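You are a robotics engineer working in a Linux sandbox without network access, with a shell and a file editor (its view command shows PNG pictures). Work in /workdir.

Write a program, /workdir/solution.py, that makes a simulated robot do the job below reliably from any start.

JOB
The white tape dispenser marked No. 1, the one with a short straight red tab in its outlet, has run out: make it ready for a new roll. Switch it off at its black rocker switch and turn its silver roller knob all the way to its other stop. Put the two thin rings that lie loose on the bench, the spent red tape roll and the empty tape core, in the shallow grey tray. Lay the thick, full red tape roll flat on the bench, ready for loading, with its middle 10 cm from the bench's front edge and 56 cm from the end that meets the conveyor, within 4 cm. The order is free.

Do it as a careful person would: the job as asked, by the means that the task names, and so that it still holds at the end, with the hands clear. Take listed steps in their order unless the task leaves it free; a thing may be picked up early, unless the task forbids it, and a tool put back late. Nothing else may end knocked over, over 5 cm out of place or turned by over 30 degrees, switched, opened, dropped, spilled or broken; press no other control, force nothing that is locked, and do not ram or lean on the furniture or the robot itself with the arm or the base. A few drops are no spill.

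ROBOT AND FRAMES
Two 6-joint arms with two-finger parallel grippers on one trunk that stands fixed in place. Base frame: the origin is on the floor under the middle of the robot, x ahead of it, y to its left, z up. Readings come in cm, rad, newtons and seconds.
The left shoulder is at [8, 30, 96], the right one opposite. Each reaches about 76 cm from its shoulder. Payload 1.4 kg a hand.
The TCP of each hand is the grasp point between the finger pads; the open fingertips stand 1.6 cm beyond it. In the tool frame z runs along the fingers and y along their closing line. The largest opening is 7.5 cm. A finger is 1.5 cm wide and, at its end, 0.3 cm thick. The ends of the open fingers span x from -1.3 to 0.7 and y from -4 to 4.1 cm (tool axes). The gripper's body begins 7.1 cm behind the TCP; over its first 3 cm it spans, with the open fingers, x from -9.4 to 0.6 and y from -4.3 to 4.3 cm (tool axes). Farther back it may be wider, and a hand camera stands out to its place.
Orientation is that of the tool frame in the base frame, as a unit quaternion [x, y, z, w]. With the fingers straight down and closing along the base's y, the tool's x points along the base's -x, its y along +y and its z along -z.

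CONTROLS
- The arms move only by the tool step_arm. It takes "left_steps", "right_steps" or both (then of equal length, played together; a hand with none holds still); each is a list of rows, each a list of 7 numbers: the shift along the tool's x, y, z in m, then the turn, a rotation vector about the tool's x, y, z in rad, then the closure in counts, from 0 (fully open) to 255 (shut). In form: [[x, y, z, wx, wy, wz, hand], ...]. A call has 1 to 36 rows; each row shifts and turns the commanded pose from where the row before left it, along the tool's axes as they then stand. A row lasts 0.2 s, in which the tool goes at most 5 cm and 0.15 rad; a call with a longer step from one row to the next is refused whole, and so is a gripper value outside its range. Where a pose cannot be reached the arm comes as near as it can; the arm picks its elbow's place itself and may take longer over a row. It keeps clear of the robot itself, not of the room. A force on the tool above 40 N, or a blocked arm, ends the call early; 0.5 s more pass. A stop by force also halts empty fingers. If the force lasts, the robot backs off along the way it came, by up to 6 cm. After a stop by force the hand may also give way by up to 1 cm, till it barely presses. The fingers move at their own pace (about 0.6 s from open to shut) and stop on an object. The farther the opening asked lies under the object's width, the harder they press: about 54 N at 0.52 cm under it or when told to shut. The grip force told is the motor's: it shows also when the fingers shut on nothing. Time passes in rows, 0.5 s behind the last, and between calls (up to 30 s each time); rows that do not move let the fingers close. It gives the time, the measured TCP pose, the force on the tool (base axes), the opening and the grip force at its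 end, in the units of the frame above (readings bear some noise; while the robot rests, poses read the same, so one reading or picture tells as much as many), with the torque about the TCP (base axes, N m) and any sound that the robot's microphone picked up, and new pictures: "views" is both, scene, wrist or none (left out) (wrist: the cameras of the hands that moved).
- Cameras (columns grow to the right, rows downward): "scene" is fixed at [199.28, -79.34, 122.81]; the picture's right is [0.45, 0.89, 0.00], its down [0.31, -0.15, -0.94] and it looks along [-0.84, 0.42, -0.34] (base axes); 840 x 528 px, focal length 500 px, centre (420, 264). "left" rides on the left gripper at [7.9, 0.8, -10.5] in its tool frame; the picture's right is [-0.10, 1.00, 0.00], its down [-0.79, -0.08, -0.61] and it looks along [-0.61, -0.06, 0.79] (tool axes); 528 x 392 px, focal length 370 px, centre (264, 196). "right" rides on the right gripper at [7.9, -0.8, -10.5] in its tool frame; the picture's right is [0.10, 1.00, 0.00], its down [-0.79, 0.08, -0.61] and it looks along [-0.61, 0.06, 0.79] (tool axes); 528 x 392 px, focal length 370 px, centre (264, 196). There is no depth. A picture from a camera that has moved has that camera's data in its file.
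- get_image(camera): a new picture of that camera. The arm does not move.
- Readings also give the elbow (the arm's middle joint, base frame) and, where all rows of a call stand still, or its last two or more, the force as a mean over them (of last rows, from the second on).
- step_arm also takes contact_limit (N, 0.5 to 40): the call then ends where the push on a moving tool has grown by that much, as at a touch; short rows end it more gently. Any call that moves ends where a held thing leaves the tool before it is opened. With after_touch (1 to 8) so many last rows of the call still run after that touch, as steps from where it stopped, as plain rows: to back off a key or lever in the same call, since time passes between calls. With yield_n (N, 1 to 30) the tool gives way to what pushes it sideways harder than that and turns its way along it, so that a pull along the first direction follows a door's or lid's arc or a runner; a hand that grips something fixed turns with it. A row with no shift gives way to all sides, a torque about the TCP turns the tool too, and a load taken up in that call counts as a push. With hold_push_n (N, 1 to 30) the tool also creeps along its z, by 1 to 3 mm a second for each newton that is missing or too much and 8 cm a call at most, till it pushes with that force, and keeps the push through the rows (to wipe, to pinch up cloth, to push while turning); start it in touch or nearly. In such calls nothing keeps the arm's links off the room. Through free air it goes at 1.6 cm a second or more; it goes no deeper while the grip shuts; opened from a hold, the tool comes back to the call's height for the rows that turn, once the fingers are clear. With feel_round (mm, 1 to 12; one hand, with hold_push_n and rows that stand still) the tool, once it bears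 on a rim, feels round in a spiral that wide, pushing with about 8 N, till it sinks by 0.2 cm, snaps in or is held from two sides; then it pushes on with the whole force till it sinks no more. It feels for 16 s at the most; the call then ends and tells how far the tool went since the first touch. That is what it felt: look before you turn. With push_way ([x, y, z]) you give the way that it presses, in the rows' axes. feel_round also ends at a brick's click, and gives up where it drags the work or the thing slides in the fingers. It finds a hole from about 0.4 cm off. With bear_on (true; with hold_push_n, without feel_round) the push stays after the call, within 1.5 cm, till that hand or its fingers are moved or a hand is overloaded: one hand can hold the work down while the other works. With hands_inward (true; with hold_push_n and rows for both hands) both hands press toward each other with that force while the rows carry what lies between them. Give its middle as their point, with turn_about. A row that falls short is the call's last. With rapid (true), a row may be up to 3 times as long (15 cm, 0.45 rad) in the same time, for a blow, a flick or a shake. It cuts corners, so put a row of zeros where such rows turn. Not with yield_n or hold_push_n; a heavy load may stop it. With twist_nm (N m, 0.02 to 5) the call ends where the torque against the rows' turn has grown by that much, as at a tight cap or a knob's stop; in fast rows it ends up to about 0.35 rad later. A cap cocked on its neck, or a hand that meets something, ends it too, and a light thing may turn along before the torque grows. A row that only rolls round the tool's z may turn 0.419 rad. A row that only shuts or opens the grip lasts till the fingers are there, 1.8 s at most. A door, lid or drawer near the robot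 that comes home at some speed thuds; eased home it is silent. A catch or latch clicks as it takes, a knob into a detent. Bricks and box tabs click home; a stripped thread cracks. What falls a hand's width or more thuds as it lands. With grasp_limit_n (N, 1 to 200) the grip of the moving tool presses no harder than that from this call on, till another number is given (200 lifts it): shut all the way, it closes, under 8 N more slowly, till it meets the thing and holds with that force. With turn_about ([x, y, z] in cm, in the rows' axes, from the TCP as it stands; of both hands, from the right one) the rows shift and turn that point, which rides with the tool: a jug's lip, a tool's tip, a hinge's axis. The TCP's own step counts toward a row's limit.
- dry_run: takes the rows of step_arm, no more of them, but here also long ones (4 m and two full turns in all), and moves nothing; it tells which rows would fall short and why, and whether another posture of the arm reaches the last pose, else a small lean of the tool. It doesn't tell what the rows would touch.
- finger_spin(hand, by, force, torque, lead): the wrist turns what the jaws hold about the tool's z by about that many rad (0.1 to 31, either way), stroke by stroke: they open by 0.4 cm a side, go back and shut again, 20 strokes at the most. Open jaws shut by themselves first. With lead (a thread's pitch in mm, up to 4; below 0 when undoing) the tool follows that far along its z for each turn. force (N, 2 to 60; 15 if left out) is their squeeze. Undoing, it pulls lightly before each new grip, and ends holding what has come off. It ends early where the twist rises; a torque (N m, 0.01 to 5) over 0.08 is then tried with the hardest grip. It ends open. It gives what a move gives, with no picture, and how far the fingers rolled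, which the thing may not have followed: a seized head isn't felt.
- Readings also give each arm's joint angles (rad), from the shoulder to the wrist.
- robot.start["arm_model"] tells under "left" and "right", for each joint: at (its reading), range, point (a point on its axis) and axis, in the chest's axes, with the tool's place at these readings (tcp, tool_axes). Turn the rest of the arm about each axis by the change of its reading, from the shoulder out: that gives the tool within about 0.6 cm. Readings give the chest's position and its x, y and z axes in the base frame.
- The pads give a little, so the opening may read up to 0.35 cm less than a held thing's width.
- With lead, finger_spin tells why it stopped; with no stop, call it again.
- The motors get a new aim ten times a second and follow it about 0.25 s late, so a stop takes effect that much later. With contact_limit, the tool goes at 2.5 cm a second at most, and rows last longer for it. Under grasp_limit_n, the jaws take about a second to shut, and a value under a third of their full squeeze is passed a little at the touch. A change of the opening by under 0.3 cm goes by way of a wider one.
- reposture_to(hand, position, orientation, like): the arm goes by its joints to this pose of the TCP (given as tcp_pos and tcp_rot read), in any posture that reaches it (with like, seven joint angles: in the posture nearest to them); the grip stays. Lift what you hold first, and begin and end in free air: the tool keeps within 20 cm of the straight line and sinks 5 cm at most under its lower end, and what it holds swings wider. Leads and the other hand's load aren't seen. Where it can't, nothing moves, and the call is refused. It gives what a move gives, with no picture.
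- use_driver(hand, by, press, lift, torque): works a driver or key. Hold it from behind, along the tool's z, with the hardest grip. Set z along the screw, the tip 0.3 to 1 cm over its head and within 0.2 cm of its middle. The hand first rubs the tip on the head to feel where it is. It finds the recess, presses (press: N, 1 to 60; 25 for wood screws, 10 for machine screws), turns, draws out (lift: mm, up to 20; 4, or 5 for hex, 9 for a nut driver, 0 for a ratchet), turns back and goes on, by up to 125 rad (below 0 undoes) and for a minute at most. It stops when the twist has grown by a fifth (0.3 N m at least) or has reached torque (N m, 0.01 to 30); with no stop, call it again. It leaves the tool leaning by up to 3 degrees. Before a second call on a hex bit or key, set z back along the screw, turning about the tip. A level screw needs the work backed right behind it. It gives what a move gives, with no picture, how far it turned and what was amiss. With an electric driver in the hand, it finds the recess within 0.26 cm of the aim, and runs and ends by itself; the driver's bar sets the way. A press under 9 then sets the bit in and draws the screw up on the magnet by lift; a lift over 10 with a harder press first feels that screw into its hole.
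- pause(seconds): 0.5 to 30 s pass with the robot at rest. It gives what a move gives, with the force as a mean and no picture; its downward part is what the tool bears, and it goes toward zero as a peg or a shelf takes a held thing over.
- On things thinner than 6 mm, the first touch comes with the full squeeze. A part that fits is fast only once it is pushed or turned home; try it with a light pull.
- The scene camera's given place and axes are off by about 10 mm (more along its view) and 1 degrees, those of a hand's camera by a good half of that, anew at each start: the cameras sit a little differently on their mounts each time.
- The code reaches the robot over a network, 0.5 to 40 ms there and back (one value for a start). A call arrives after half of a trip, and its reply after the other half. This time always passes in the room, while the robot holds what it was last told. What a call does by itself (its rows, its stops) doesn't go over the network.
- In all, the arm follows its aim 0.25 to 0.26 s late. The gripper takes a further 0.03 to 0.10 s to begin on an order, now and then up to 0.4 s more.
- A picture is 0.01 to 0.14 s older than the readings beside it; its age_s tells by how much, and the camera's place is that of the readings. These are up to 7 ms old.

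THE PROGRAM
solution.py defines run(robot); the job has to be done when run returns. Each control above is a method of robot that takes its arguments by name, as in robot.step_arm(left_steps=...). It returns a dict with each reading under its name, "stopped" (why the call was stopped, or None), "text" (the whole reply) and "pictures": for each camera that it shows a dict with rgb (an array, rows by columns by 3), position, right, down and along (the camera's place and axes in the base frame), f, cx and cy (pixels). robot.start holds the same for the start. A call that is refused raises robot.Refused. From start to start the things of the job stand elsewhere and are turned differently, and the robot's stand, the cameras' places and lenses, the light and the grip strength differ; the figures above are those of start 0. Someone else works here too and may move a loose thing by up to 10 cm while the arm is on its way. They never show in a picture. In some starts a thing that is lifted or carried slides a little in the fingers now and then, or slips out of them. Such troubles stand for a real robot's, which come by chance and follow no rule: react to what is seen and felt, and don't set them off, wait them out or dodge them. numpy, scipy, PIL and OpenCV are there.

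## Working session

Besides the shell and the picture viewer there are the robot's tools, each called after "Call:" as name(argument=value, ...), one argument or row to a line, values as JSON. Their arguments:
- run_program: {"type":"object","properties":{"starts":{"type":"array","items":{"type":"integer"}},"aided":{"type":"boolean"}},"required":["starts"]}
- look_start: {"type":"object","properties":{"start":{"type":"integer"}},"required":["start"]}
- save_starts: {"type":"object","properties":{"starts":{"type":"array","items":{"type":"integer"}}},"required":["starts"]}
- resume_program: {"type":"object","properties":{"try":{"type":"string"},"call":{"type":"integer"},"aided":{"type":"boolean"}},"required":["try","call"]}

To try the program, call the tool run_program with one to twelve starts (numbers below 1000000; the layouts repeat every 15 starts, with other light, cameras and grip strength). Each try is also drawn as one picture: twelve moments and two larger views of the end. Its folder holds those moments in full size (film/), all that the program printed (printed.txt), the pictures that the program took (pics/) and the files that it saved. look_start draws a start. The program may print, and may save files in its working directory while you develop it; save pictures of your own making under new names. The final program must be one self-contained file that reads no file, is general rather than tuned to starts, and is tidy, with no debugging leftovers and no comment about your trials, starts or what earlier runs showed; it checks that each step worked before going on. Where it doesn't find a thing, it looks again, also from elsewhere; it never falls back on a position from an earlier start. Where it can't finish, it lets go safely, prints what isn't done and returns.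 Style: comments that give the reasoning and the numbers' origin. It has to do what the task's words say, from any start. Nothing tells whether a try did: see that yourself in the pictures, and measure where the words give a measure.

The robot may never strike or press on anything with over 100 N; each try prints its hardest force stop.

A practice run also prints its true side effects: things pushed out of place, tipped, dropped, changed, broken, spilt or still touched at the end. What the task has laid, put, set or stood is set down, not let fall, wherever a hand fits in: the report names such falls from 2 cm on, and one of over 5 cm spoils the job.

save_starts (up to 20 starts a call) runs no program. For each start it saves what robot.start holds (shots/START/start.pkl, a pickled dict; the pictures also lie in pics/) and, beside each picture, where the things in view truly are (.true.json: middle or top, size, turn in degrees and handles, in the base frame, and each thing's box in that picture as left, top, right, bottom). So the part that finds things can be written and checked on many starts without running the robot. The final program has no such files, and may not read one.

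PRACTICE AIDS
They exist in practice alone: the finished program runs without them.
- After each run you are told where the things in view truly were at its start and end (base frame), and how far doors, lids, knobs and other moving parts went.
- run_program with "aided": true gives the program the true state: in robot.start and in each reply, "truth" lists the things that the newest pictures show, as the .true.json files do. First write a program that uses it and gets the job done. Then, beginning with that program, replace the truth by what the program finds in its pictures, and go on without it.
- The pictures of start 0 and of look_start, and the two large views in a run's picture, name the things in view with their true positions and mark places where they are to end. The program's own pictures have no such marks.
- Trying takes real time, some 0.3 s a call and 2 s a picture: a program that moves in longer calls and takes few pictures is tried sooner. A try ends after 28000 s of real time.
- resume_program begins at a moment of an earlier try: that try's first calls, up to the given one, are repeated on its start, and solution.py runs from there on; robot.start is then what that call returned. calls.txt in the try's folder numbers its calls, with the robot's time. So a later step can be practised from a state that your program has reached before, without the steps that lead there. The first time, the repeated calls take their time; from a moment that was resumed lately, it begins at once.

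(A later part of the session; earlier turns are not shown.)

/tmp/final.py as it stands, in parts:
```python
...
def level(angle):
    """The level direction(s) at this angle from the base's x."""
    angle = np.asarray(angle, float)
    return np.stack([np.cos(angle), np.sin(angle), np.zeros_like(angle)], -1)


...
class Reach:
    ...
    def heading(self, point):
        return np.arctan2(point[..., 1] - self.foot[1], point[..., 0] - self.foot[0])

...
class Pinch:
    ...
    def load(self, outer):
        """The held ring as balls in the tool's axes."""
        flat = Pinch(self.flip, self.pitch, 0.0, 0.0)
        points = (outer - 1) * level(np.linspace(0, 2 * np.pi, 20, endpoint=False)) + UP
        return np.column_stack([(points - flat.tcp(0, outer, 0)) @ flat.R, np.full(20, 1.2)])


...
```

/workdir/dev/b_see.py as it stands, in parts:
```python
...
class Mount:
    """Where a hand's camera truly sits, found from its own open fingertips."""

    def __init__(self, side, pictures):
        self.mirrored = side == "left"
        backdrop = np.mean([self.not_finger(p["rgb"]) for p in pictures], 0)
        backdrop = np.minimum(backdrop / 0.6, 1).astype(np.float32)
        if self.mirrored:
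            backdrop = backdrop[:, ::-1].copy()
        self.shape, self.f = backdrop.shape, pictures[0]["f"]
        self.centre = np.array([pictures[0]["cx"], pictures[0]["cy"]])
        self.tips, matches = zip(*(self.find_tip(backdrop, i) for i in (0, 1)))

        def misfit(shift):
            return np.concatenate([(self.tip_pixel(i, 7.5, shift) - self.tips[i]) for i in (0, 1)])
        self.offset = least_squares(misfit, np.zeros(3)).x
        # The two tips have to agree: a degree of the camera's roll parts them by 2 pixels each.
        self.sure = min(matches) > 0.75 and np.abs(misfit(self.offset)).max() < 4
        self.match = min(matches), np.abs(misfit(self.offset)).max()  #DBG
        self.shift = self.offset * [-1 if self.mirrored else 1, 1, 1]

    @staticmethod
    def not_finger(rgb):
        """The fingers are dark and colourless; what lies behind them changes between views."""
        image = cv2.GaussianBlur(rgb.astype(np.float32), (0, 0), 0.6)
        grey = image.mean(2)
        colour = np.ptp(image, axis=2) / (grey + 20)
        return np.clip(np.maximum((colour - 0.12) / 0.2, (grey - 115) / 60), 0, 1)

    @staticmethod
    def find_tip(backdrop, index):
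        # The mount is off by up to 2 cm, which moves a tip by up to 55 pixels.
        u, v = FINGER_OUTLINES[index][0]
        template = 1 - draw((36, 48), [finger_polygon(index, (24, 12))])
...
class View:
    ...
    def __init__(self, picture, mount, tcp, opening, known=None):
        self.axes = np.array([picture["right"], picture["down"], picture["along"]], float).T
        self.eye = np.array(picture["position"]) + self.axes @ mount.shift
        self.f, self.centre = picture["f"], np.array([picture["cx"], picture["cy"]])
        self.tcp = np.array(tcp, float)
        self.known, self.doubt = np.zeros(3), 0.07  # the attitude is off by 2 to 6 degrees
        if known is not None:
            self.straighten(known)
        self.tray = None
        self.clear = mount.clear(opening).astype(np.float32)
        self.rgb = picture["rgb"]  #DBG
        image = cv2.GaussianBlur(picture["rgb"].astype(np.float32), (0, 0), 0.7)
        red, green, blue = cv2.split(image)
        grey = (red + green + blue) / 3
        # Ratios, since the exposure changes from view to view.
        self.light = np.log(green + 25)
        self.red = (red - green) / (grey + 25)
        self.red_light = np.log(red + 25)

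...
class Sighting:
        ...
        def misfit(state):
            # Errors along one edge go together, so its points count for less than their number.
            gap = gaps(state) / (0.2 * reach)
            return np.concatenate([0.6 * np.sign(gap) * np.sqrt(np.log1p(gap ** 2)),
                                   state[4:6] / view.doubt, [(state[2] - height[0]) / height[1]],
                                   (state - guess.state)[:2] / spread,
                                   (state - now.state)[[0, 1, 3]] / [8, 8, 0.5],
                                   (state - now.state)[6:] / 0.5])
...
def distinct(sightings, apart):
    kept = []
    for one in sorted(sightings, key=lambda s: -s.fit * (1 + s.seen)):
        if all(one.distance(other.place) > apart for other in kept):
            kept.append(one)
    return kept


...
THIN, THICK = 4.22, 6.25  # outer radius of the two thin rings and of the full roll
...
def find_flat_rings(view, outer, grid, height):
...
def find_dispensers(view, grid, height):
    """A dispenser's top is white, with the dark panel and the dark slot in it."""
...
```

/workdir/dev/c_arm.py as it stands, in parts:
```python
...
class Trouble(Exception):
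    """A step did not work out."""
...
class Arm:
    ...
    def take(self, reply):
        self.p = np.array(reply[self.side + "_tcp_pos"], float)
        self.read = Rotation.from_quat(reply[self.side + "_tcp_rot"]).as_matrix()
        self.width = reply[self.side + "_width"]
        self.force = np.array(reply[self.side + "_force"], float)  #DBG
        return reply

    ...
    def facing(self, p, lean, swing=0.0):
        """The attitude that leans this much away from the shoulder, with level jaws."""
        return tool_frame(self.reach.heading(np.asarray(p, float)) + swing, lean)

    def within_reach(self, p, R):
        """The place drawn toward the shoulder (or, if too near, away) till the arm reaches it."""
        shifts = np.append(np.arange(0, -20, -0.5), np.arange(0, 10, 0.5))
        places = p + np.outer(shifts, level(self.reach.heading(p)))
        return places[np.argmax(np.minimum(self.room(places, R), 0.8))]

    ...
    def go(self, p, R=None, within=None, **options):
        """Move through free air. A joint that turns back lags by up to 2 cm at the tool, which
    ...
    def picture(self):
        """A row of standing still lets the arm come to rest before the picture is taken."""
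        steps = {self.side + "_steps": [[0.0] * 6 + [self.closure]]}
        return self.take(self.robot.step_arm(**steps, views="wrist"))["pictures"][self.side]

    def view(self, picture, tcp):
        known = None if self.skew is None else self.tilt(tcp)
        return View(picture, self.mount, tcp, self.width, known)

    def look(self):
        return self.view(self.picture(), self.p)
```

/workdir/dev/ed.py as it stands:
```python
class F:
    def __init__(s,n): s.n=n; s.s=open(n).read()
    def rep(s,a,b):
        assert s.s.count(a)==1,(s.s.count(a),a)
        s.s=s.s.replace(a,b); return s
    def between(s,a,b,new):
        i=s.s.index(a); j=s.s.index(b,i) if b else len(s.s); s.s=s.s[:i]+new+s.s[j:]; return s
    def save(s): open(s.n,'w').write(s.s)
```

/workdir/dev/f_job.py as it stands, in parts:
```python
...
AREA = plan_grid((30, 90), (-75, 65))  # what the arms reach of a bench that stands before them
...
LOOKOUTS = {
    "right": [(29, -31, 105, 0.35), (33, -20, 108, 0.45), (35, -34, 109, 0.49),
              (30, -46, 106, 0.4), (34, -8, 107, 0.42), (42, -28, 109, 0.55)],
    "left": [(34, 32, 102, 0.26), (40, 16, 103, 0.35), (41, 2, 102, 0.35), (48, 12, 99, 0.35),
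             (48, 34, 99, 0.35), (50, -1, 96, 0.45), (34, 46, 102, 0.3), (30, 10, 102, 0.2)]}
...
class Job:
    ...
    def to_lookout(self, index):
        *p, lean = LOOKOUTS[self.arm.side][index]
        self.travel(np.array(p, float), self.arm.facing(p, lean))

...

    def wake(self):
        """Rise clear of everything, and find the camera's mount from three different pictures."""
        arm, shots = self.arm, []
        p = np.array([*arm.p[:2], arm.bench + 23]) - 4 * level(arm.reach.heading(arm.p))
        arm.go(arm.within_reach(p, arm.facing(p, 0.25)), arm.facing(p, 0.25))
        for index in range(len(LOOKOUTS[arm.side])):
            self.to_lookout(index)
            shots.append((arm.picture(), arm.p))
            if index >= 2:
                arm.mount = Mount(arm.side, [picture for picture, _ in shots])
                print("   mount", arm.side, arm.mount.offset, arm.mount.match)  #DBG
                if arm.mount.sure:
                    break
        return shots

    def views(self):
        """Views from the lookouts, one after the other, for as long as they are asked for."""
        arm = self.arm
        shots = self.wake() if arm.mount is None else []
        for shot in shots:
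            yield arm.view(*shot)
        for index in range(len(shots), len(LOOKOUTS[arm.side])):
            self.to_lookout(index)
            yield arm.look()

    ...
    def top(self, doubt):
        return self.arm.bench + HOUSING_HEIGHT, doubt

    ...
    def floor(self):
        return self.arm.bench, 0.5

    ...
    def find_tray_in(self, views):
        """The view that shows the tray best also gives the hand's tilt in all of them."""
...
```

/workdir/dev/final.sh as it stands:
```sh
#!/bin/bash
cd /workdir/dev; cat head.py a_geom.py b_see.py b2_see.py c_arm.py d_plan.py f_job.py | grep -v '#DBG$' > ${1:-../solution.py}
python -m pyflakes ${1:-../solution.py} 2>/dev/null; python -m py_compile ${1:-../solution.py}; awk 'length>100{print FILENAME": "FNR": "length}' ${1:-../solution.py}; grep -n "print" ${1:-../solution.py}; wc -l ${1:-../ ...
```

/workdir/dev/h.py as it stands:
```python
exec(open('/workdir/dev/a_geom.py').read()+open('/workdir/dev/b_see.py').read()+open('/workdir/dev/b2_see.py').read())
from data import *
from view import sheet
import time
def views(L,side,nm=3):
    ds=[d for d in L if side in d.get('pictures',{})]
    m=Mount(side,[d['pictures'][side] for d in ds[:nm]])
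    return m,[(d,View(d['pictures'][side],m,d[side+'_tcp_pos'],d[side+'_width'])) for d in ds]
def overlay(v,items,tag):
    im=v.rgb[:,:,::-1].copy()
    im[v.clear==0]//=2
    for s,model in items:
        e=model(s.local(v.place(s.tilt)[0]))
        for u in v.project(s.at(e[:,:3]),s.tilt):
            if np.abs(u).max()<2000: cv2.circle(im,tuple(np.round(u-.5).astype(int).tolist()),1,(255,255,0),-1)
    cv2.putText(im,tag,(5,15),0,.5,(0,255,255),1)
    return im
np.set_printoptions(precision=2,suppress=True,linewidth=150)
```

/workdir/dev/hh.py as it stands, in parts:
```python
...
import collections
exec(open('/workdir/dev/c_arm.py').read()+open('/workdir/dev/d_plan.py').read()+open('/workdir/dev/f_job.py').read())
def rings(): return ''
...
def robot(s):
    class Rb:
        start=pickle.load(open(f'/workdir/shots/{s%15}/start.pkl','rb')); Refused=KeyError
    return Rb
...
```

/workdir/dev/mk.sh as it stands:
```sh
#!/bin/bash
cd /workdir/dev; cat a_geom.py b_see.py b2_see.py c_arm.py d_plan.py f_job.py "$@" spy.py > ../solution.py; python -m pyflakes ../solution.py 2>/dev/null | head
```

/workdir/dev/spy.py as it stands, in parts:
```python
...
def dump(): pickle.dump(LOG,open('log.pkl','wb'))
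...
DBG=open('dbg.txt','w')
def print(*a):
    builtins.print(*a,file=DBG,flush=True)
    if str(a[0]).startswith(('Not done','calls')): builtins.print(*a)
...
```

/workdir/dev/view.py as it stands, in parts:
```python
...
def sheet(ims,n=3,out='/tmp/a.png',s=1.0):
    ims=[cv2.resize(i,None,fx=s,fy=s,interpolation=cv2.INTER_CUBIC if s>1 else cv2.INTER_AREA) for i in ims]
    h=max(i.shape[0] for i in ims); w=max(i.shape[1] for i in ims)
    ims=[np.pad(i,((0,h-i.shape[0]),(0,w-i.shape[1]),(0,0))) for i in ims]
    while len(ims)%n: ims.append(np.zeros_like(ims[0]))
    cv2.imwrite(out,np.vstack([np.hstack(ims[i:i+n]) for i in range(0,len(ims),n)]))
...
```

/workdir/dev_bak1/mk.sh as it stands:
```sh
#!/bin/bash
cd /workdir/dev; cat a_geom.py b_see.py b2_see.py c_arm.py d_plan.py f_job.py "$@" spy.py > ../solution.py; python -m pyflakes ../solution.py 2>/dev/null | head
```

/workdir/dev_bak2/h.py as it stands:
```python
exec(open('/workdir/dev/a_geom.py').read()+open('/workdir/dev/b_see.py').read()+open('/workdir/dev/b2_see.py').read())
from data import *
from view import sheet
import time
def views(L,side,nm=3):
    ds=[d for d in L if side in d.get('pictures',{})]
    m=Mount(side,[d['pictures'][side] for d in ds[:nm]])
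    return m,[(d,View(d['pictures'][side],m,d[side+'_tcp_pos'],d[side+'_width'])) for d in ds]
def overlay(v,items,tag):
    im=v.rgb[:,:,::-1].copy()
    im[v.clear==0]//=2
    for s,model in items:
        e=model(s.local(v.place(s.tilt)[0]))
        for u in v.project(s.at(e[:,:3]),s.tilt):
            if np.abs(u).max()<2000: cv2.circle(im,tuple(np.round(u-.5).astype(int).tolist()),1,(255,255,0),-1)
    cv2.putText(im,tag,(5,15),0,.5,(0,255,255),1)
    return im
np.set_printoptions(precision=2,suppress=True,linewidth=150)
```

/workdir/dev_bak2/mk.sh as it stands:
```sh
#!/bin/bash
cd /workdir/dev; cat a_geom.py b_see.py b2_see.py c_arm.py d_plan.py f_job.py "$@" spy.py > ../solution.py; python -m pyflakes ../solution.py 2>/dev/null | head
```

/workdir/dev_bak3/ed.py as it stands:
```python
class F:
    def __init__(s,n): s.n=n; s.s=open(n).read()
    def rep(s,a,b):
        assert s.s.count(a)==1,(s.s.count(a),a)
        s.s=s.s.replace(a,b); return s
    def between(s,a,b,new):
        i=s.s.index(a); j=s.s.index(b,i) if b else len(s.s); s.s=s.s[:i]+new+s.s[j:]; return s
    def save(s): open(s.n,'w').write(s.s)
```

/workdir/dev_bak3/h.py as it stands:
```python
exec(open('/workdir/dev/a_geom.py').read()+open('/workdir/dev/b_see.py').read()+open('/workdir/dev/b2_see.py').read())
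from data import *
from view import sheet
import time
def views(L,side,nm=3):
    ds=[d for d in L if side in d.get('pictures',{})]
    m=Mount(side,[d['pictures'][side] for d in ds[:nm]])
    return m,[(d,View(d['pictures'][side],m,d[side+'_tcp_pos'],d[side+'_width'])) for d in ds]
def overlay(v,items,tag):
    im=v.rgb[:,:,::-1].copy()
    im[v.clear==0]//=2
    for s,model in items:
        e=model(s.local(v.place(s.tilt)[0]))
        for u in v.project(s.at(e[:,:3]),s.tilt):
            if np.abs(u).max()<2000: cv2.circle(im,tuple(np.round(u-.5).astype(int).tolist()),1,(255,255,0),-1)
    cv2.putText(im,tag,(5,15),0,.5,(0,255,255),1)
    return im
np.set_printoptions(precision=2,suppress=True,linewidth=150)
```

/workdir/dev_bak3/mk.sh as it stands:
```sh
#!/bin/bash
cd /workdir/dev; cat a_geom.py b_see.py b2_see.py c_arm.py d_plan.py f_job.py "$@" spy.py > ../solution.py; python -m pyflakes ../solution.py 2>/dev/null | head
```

View /tmp/a.png

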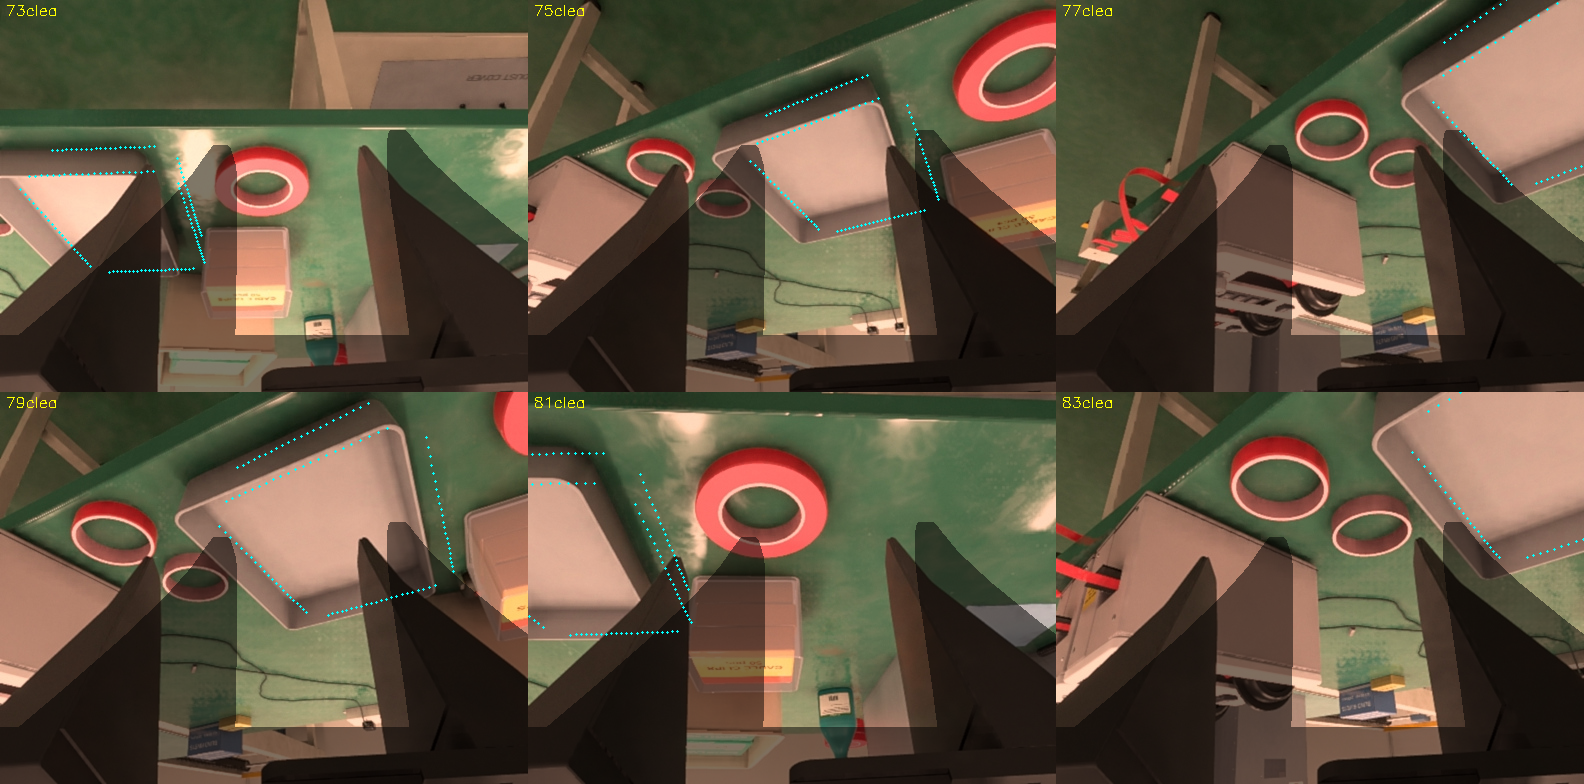

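Call:
save_starts(
  starts=[100,101,102,103,104,105,106,107,108,109,110,111,112,113,114,115,116,117,118,119],
)

```text
shots/100: start.pkl, pics/000_scene.true.json, pics/000_right.true.json, pics/000_left.true.json
shots/101: start.pkl, pics/000_scene.true.json, pics/000_right.true.json, pics/000_left.true.json
shots/102: start.pkl, pics/000_scene.true.json, pics/000_right.true.json, pics/000_left.true.json
shots/103: start.pkl, pics/000_scene.true.json, pics/000_right.true.json, pics/000_left.true.json
shots/104: start.pkl, pics/000_scene.true.json, pics/000_right.true.json, pics/000_left.true.json
shots/105: start.pkl, pics/000_scene.true.json, pics/000_right.true.json, pics/000_left.true.json
shots/106: start.pkl, pics/000_scene.true.json, pics/000_right.true.json, pics/000_left.true.json
shots/107: start.pkl, pics/000_scene.true.json, pics/000_right.true.json, pics/000_left.true.json
shots/108: start.pkl, pics/000_scene.true.json, pics/000_right.true.json, pics/000_left.true.json
shots/109: start.pkl, pics/000_scene.true.json, pics/000_right.true.json, pics/000_left.true.json
shots/110: start.pkl, pics/000_scene.true.json, pics/000_right.true.json, pics/000_left.true.json
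shots/111: start.pkl, pics/000_scene.true.json, pics/000_right.true.json, pics/000_left.true.json
shots/112: start.pkl, pics/000_scene.true.json, pics/000_right.true.json, pics/000_left.true.json
shots/113: start.pkl, pics/000_scene.true.json, pics/000_right.true.json, pics/000_left.true.json
shots/114: start.pkl, pics/000_scene.true.json, pics/000_right.true.json, pics/000_left.true.json
shots/115: start.pkl, pics/000_scene.true.json, pics/000_right.true.json, pics/000_left.true.json
shots/116: start.pkl, pics/000_scene.true.json, pics/000_right.true.json, pics/000_left.true.json
shots/117: start.pkl, pics/000_scene.true.json, pics/000_right.true.json, pics/000_left.true.json
shots/118: start.pkl, pics/000_scene.true.json, pics/000_right.true.json, pics/000_left.true.json
shots/119: start.pkl, pics/000_scene.true.json, pics/000_right.true.json, pics/000_left.true.json
```

Call:
save_starts(
  starts=[120,121,122,123,124,125,126,127,128,129,130,131,132,133,134,135,136,137,138,139],
)

```text
shots/120: start.pkl, pics/000_scene.true.json, pics/000_right.true.json, pics/000_left.true.json
shots/121: start.pkl, pics/000_scene.true.json, pics/000_right.true.json, pics/000_left.true.json
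shots/122: start.pkl, pics/000_scene.true.json, pics/000_right.true.json, pics/000_left.true.json
shots/123: start.pkl, pics/000_scene.true.json, pics/000_right.true.json, pics/000_left.true.json
shots/124: start.pkl, pics/000_scene.true.json, pics/000_right.true.json, pics/000_left.true.json
shots/125: start.pkl, pics/000_scene.true.json, pics/000_right.true.json, pics/000_left.true.json
shots/126: start.pkl, pics/000_scene.true.json, pics/000_right.true.json, pics/000_left.true.json
shots/127: start.pkl, pics/000_scene.true.json, pics/000_right.true.json, pics/000_left.true.json
shots/128: start.pkl, pics/000_scene.true.json, pics/000_right.true.json, pics/000_left.true.json
shots/129: start.pkl, pics/000_scene.true.json, pics/000_right.true.json, pics/000_left.true.json
shots/130: start.pkl, pics/000_scene.true.json, pics/000_right.true.json, pics/000_left.true.json
shots/131: start.pkl, pics/000_scene.true.json, pics/000_right.true.json, pics/000_left.true.json
shots/132: start.pkl, pics/000_scene.true.json, pics/000_right.true.json, pics/000_left.true.json
shots/133: start.pkl, pics/000_scene.true.json, pics/000_right.true.json, pics/000_left.true.json
shots/134: start.pkl, pics/000_scene.true.json, pics/000_right.true.json, pics/000_left.true.json
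shots/135: start.pkl, pics/000_scene.true.json, pics/000_right.true.json, pics/000_left.true.json
shots/136: start.pkl, pics/000_scene.true.json, pics/000_right.true.json, pics/000_left.true.json
shots/137: start.pkl, pics/000_scene.true.json, pics/000_right.true.json, pics/000_left.true.json
shots/138: start.pkl, pics/000_scene.true.json, pics/000_right.true.json, pics/000_left.true.json
shots/139: start.pkl, pics/000_scene.true.json, pics/000_right.true.json, pics/000_left.true.json
```

```bash
cd /workdir/dev; ls ../shots | wc -l
```

```text
55
```

```bash
cd /workdir/dev; cat > t37.py <<'E'
from hh import *
import glob
rows=[]
for d in sorted(glob.glob('/workdir/shots/*/start.pkl'))+['/workdir/runs/020_start70/x']:
    for side in ('left','right'):
        im=cv2.imread(d.rsplit('/',1)[0]+f'/pics/000_{side}.png')[:,:,::-1].astype(np.float32)
        m=im[:,::-1] if side=='left' else im
        f=np.vstack([m[260:320,60:110].reshape(-1,3),m[260:320,400:440].reshape(-1,3)])
        c=np.median(cv2.blur(f[:,None],(1,9))[:,0],0)
        g=im.mean(2); lap=cv2.Laplacian(g,cv2.CV_32F)
        rows.append((d.split('/')[-2],side,np.log(c[0]/c[1]),np.log(c[2]/c[1]),c[1],g.mean(),np.percentile(np.abs(lap),99),np.median(np.abs(lap)),im))
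A=np.array([r[2:8] for r in rows]); print(len(A)); print(np.percentile(A,[0,2,10,50,90,98,100],axis=0))
ims=[]
for k in range(6):
    o=np.argsort(A[:,k])
    for i in (o[0],o[1],o[-2],o[-1]):
        im=rows[i][-1][:,:,::-1].astype(np.uint8).copy(); cv2.putText(im,f'{rows[i][0]}{rows[i][1][0]} {k}:{A[i,k]:.2f}',(5,30),0,1,(0,255,255),2); ims.append(im)
sheet(ims,4,s=0.55)
E
python t37.py
```

```text
112
[[ -0.1   -0.27  48.    71.64  18.33   2.  ]
 [ -0.07  -0.12  50.94  73.79  20.81   2.33]
 [ -0.04  -0.09  58.93  79.92  27.     2.33]
 [  0.01  -0.04  72.06  93.82  60.5    2.33]
 [  0.09  -0.    87.1  107.29 120.47   2.97]
 [  0.14   0.01  99.66 117.57 144.19   3.  ]
 [  0.34   0.03 118.11 132.83 154.67   3.  ]]
```

View /tmp/a.png

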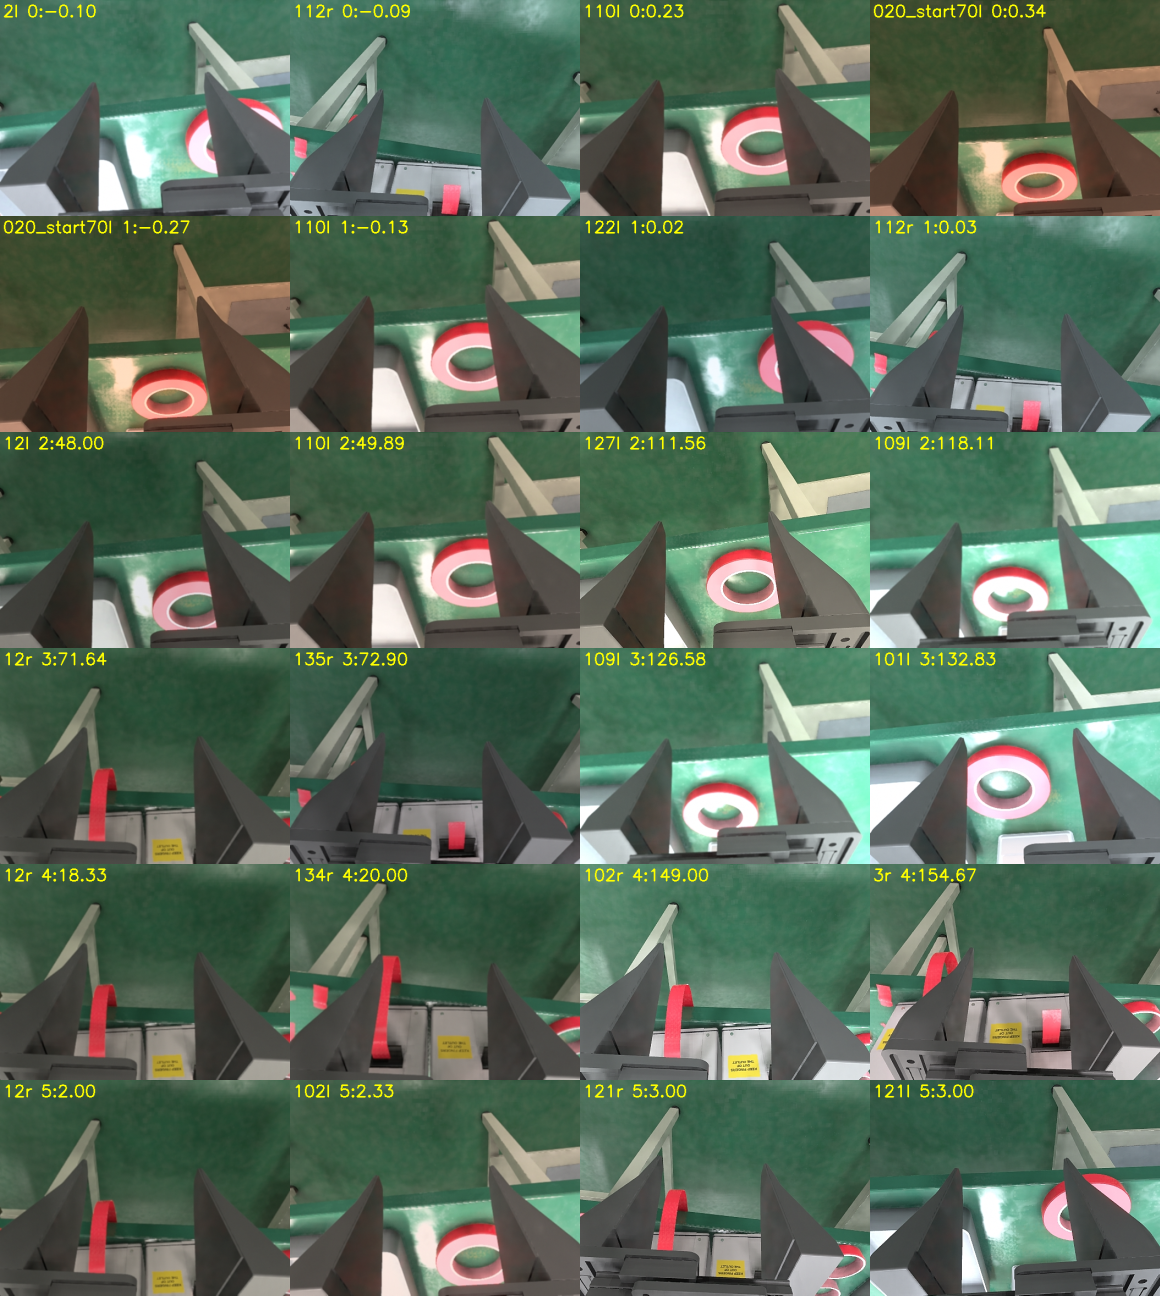

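```bash
cd /workdir/dev; cat > t38.py <<'E'
from hh import *
import glob,io,contextlib
seen=set(); out=[]
for r in sorted(glob.glob('/workdir/runs/01[2-9]_*')+glob.glob('/workdir/runs/020_*')):
    s=int(r.split('start')[1])
    if s in seen or not glob.glob(r+'/**/log.pkl',recursive=True): continue
    L=load(r.split('/')[-1]); 
    for side in ('left','right'):
        ds=[d for d in L if side in d['pictures'] and d['call']!='start'][:3]
        if len(ds)<3: continue
        seen.add(s)
        out.append((s,side,ds))
pickle.dump(out,open('/tmp/look.pkl','wb')); print(len(out))
E
python t38.py; cat > t39.py <<'E'
from hh import *
out=pickle.load(open('/tmp/look.pkl','rb')); R=[]
def lr(c): return np.log(c[...,[0,2]]/c[...,1:2])
for s,side,ds in out:
    P=np.array([cv2.blur(d['pictures'][side]['rgb'].astype(np.float32),(5,5)) for d in ds])+1
    m=P[:,:,::-1] if side=='left' else P
    f=np.concatenate([m[:,270:330,70:120].reshape(-1,3),m[:,270:330,400:450].reshape(-1,3)])
    fc=np.median(lr(f),0)
    x=P.reshape(-1,3)[::7]; q=lr(x)-fc; g=x[:,1]
    near=(np.abs(q).max(1)<0.15)&(x.max(1)<245)&(g>110)
    w=np.median(lr(x[near]),0)
    green=(q[:,0]<-0.25)&(g>90); b=np.median(lr(x[green]),0)
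    R.append([*fc,*w,*b,np.median(f[:,1])])
    if abs(fc[0])>0.08 or abs(fc[0]-w[0])>0.05: print(s,side,np.round(R[-1],2))
R=np.array(R); print(R.mean(0),R.std(0)); print((R[:,2:4]-R[:,:2]).mean(0),(R[:,2:4]-R[:,:2]).std(0),(R[:,4:6]-R[:,:2]).std(0),(R[:,4:6]-R[:,2:4]).std(0),np.percentile(R[:,6],[0,50,100]))
E
python t39.py
```

```text
46
53 left [-0.12  0.01 -0.09  0.05 -0.52 -0.12 51.88]
69 left [-0.11  0.04 -0.08  0.07 -0.52 -0.1  54.68]
69 right [ 0.11 -0.07  0.11 -0.05 -0.27 -0.19 53.12]
70 left [ 0.31 -0.25  0.26 -0.17 -0.1  -0.34 45.4 ]
71 right [-0.09  0.05 -0.06  0.06 -0.46 -0.07 43.6 ]
[ 0.   -0.05  0.01 -0.02 -0.39 -0.17 51.16] [0.06 0.05 0.05 0.04 0.07 0.04 6.08]
[0.   0.04] [0.02 0.02] [0.01 0.01] [0.02 0.02] [36.2  51.68 71.2 ]
```

```bash
cd /workdir/dev; cat > /tmp/e.py <<'E'
from ed import F
F('b_see.py').rep('''    """Where a hand's camera truly sits, found from its own open fingertips."""

    def __init__(self, side, pictures):
        self.mirrored = side == "left"
        backdrop = np.mean([self.not_finger(p["rgb"]) for p in pictures], 0)
        backdrop = np.minimum(backdrop / 0.6, 1).astype(np.float32)
        if self.mirrored:
            backdrop = backdrop[:, ::-1].copy()
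''','''    """Where a hand's camera truly sits and how it tints, found from its own open fingers."""

    def __init__(self, side, pictures):
        self.mirrored = side == "left"
        images = np.array([p["rgb"][:, ::-1] if self.mirrored else p["rgb"] for p in pictures])
        # These two patches lie well inside the outlines of the fingers, which are a plain grey.
        tint = np.median([cv2.blur(image[270:330, left:left + 50].astype(np.float32), (5, 5))
                          for image in images for left in (70, 400)], axis=(0, 1, 2))
        self.gains = tint[1] / tint
        backdrop = np.mean([self.not_finger(self.balanced(image)) for image in images], 0)
        backdrop = np.minimum(backdrop / 0.6, 1).astype(np.float32)
''').rep('''        self.sure = min(matches) > 0.75 and np.abs(misfit(self.offset)).max() < 4
        self.match = min(matches), np.abs(misfit(self.offset)).max()  #DBG
''','''        self.match = min(matches) * (np.abs(misfit(self.offset)).max() < 4)
''').rep('''    @staticmethod
    def not_finger(rgb):
        """The fingers are dark and colourless; what lies behind them changes between views."""
        image = cv2.GaussianBlur(rgb.astype(np.float32), (0, 0), 0.6)
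''','''    def balanced(self, rgb):
        """Without the camera's tint and some of its grain; what is burnt out stays white."""
        image = rgb * self.gains
        image = np.where(rgb >= 250, image.max(2, keepdims=True), image)
        return cv2.GaussianBlur(image.astype(np.float32), (0, 0), 0.7)

    @staticmethod
    def not_finger(image):
        """The fingers are dark and colourless; what lies behind them changes between views."""
''').rep('''        image = cv2.GaussianBlur(picture["rgb"].astype(np.float32), (0, 0), 0.7)
        red, green, blue = cv2.split(image)
''','''        red, green, blue = cv2.split(mount.balanced(picture["rgb"]))
''').save()
F('f_job.py').between('    def wake(self):','    def views(self):','''    def wake(self):
        """Rise clear of everything, and find the camera's mount from three or more pictures."""
        arm, shots = self.arm, []
        p = np.array([*arm.p[:2], arm.bench + 23]) - 4 * level(arm.reach.heading(arm.p))
        arm.go(arm.within_reach(p, arm.facing(p, 0.25)), arm.facing(p, 0.25))
        for index in range(len(LOOKOUTS[arm.side])):
            self.to_lookout(index)
            shots.append((arm.picture(), arm.p))
            mount = Mount(arm.side, [picture for picture, _ in shots])
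            if index >= 2: print("   mount", arm.side, mount.offset, mount.match, mount.gains)  #DBG
            # The more pictures there are, the less a chance shape behind the fingers can match.
            if len(shots) >= 3 and mount.match > 0.9 - 0.05 * len(shots):
                arm.mount = mount
                return shots
        raise Trouble(f"the {arm.side} camera does not show the fingertips")

''').save()
E
PYTHONPATH=. python /tmp/e.py; cat > t40.py <<'E'
from hh import *
import io,contextlib
out=pickle.load(open('/tmp/look.pkl','rb'))
for s,side,ds in out:
    J=Job(robot(s)); A=J.arm=getattr(J,side)
    m=A.mount=Mount(side,[d['pictures'][side] for d in ds])
    def V(d): A.take(d); return A.view(d['pictures'][side],A.p)
    vs=[V(d) for d in ds]
    with contextlib.redirect_stdout(io.StringIO()):
        if side=='left':
            ok=J.find_tray_in(vs); f=[]
            for v in vs:
                v.tray=J.tray
                for o in (THIN,THICK): f+=find_flat_rings(v,o,AREA,J.floor())
            res=('%.2f/%.2f'%(J.tray.fit,J.tray.seen) if ok else 'NO TRAY'),['%.2f'%r.fit for r in distinct(f,3.5)]
        else: res=['%.2f'%d.fit for d in distinct(sum((find_dispensers(v,AREA,J.top(1.5)) for v in vs),[]),8)]
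    print(s,side[0],m.offset,'%.2f'%m.match,str(res).replace("'",""))
E
python t40.py | paste - - | column -t -s$'\t'
```

```text
bash: column: command not found
```

Call:
save_starts(
  starts=[140,141,142,143,144,145,146,147,148,149,150,151,152,153,154,155,156,157,158,159],
)

```text
shots/140: start.pkl, pics/000_scene.true.json, pics/000_right.true.json, pics/000_left.true.json
shots/141: start.pkl, pics/000_scene.true.json, pics/000_right.true.json, pics/000_left.true.json
shots/142: start.pkl, pics/000_scene.true.json, pics/000_right.true.json, pics/000_left.true.json
shots/143: start.pkl, pics/000_scene.true.json, pics/000_right.true.json, pics/000_left.true.json
shots/144: start.pkl, pics/000_scene.true.json, pics/000_right.true.json, pics/000_left.true.json
shots/145: start.pkl, pics/000_scene.true.json, pics/000_right.true.json, pics/000_left.true.json
shots/146: start.pkl, pics/000_scene.true.json, pics/000_right.true.json, pics/000_left.true.json
shots/147: start.pkl, pics/000_scene.true.json, pics/000_right.true.json, pics/000_left.true.json
shots/148: start.pkl, pics/000_scene.true.json, pics/000_right.true.json, pics/000_left.true.json
shots/149: start.pkl, pics/000_scene.true.json, pics/000_right.true.json, pics/000_left.true.json
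shots/150: start.pkl, pics/000_scene.true.json, pics/000_right.true.json, pics/000_left.true.json
shots/151: start.pkl, pics/000_scene.true.json, pics/000_right.true.json, pics/000_left.true.json
shots/152: start.pkl, pics/000_scene.true.json, pics/000_right.true.json, pics/000_left.true.json
shots/153: start.pkl, pics/000_scene.true.json, pics/000_right.true.json, pics/000_left.true.json
shots/154: start.pkl, pics/000_scene.true.json, pics/000_right.true.json, pics/000_left.true.json
shots/155: start.pkl, pics/000_scene.true.json, pics/000_right.true.json, pics/000_left.true.json
shots/156: start.pkl, pics/000_scene.true.json, pics/000_right.true.json, pics/000_left.true.json
shots/157: start.pkl, pics/000_scene.true.json, pics/000_right.true.json, pics/000_left.true.json
shots/158: start.pkl, pics/000_scene.true.json, pics/000_right.true.json, pics/000_left.true.json
shots/159: start.pkl, pics/000_scene.true.json, pics/000_right.true.json, pics/000_left.true.json
```

Call:
save_starts(
  starts=[160,161,162,163,164,165,166,167,168,169,170,171,172,173,174,175,176,177,178,179],
)

```text
shots/160: start.pkl, pics/000_scene.true.json, pics/000_right.true.json, pics/000_left.true.json
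shots/161: start.pkl, pics/000_scene.true.json, pics/000_right.true.json, pics/000_left.true.json
shots/162: start.pkl, pics/000_scene.true.json, pics/000_right.true.json, pics/000_left.true.json
shots/163: start.pkl, pics/000_scene.true.json, pics/000_right.true.json, pics/000_left.true.json
shots/164: start.pkl, pics/000_scene.true.json, pics/000_right.true.json, pics/000_left.true.json
shots/165: start.pkl, pics/000_scene.true.json, pics/000_right.true.json, pics/000_left.true.json
shots/166: start.pkl, pics/000_scene.true.json, pics/000_right.true.json, pics/000_left.true.json
shots/167: start.pkl, pics/000_scene.true.json, pics/000_right.true.json, pics/000_left.true.json
shots/168: start.pkl, pics/000_scene.true.json, pics/000_right.true.json, pics/000_left.true.json
shots/169: start.pkl, pics/000_scene.true.json, pics/000_right.true.json, pics/000_left.true.json
shots/170: start.pkl, pics/000_scene.true.json, pics/000_right.true.json, pics/000_left.true.json
shots/171: start.pkl, pics/000_scene.true.json, pics/000_right.true.json, pics/000_left.true.json
shots/172: start.pkl, pics/000_scene.true.json, pics/000_right.true.json, pics/000_left.true.json
shots/173: start.pkl, pics/000_scene.true.json, pics/000_right.true.json, pics/000_left.true.json
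shots/174: start.pkl, pics/000_scene.true.json, pics/000_right.true.json, pics/000_left.true.json
shots/175: start.pkl, pics/000_scene.true.json, pics/000_right.true.json, pics/000_left.true.json
shots/176: start.pkl, pics/000_scene.true.json, pics/000_right.true.json, pics/000_left.true.json
shots/177: start.pkl, pics/000_scene.true.json, pics/000_right.true.json, pics/000_left.true.json
shots/178: start.pkl, pics/000_scene.true.json, pics/000_right.true.json, pics/000_left.true.json
shots/179: start.pkl, pics/000_scene.true.json, pics/000_right.true.json, pics/000_left.true.json
```

```bash
cd /workdir/dev; python t40.py | paste - - ; sed -i 's/^ims=\[\]$/for k in range(5):\n    o=np.argsort(A[:,k]); print(k,[f"{rows[i][0]}{rows[i][1][0]}:{A[i,k]:.2f}" for i in list(o[:4])+list(o[-5:])])\nims=[]/' t37.py; python t37.py | tail -5
```

```text
25 l [-0.38  0.4   0.36] 0.91 (0.97/0.73, [0.98, 0.98, 0.93])	25 r [-0.42 -0.03 -0.02] 0.90 [0.96, 0.93]
31 l [-0.46  0.18  1.23] 0.95 (0.98/0.83, [1.00, 0.93, 0.89])	31 r [ 0.64 -0.41  0.02] 0.83 [0.97, 0.96]
32 l [ 0.55 -0.11 -0.4 ] 0.78 (0.99/0.87, [0.93, 0.99, 0.81])	32 r [0.08 0.41 0.04] 0.93 [0.97, 0.96]
34 l [-0.51 -0.28  0.43] 0.90 (1.00/0.87, [0.98, 1.00, 0.91])	34 r [ 0.14  0.8  -0.3 ] 0.89 [0.97, 0.92]
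19 l [-0.28  0.35 -0.3 ] 0.95 (1.00/0.83, [0.99, 0.96, 1.00])	16 l [-0.12  0.39  0.27] 0.95 (0.99/0.84, [1.00, 0.98, 0.93])
17 l [-0.46  0.6  -0.71] 0.87 (0.99/0.85, [0.98, 0.98, 0.95])	20 l [ 0.76 -0.12  1.71] 0.92 (1.00/0.87, [1.00, 0.97, 0.90])
36 l [ 0.36  0.78 -0.2 ] 0.97 (0.99/0.83, [0.96, 0.93, 0.99])	36 r [-0.03  0.31  1.58] 0.92 [0.98, 0.97]
40 l [-0.77  0.    1.31] 0.77 (0.99/0.72, [0.98, 0.98, 0.92])	40 r [-0.43  0.29  0.01] 0.86 [0.97, 0.92]
49 l [ 0.46 -0.01  0.85] 0.95 (1.00/0.82, [0.99, 0.98, 0.98])	49 r [-0.31  0.19  0.16] 0.92 [0.97, 0.93]
53 l [-0.4   0.63  0.2 ] 0.94 (0.94/0.82, [1.00, 0.98, 0.98])	53 r [ 0.41 -0.27  0.5 ] 0.88 [0.96, 1.00]
57 l [ 0.09  0.49 -0.7 ] 0.87 (1.00/0.79, [0.99, 0.98, 0.94])	57 r [-0.08  0.47  0.52] 0.81 [0.98, 0.96]
60 l [-0.14 -0.25  0.19] 0.95 (1.00/0.86, [0.99, 1.00, 0.96])	60 r [0.02 0.34 1.  ] 0.87 [0.97, 0.93]
61 l [-0.72  0.03 -0.2 ] 0.98 (0.98/0.87, [0.98, 0.97, 0.97])	61 r [ 0.05 -0.23  0.35] 0.92 [0.97, 0.96]
62 l [0.39 0.25 1.31] 0.86 (1.00/0.85, [1.00, 0.97, 0.98])	62 r [ 0.15 -0.06  0.88] 0.93 [0.97, 0.97]
63 l [-0.06  0.07 -0.33] 0.97 (1.00/0.85, [0.99, 0.97, 0.95])	63 r [-0.54  0.35  0.87] 0.88 [0.97, 0.93]
64 l [-0.36  0.14 -0.09] 0.96 (1.00/0.83, [0.98, 0.99, 0.96])	64 r [-0.07 -0.04 -0.4 ] 0.81 [0.97, 0.95]
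65 l [-0.29 -0.07  0.62] 0.95 (0.98/0.85, [1.00, 0.98, 0.95])	65 r [0.33 0.43 0.09] 0.88 [0.98, 0.96]
66 l [ 0.53  0.04 -1.26] 0.91 (1.00/0.86, [0.98, 0.95, 1.00])	66 r [-0.01  0.33  0.02] 0.96 [0.98, 0.99]
67 l [-0.31  0.51  0.44] 0.84 (1.00/0.85, [0.96, 1.00, 0.93])	67 r [-0.08  0.79 -0.6 ] 0.83 [0.97, 0.92]
68 l [-0.3  -0.31  0.29] 0.89 (0.92/0.82, [1.00, 0.99, 0.99])	68 r [ 0.08 -0.27 -0.12] 0.91 [0.95, 1.00]
69 l [ 0.03  0.21 -0.25] 0.97 (0.96/0.85, [1.00, 0.96, 0.85])	69 r [-0.05  0.73  1.15] 0.89 [0.97, 0.97]
70 l [-0.29  0.1   0.73] 0.84 (0.98/0.75, [0.98, 0.94, 0.93])	70 r [0.32 0.65 0.01] 0.90 [0.95, 0.97]
71 l [ 0.37 -0.51 -0.36] 0.92 (1.00/0.87, [1.00, 0.98, 0.95])	71 r [-0.03 -0.19  0.33] 0.88 [0.97, 0.91]
0 ['2l:-0.10', '112r:-0.09', '144l:-0.09', '140r:-0.08', '111l:0.14', '146l:0.17', '156l:0.20', '110l:0.23', '020_start70l:0.34']
1 ['020_start70l:-0.27', '151r:-0.15', '156r:-0.14', '110l:-0.13', '140r:0.03', '172r:0.04', '178l:0.04', '177l:0.05', '155r:0.07']
2 ['179l:45.89', '12l:48.00', '110l:49.89', '020_start70l:50.89', '126r:99.22', '154l:99.56', '8l:99.78', '127l:111.56', '109l:118.11']
3 ['12r:71.64', '135r:72.90', '10r:73.58', '9r:74.56', '155l:116.23', '154l:116.58', '8l:118.00', '109l:126.58', '101l:132.83']
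4 ['12r:18.33', '134r:20.00', '119r:20.67', '141r:21.00', '128r:143.67', '101r:144.33', '102r:149.00', '3r:154.67', '145r:158.67']
```

```bash
cd /workdir/dev; ./mk.sh; cp *.py ../dev_bak3/
```

```text
(no output)
```

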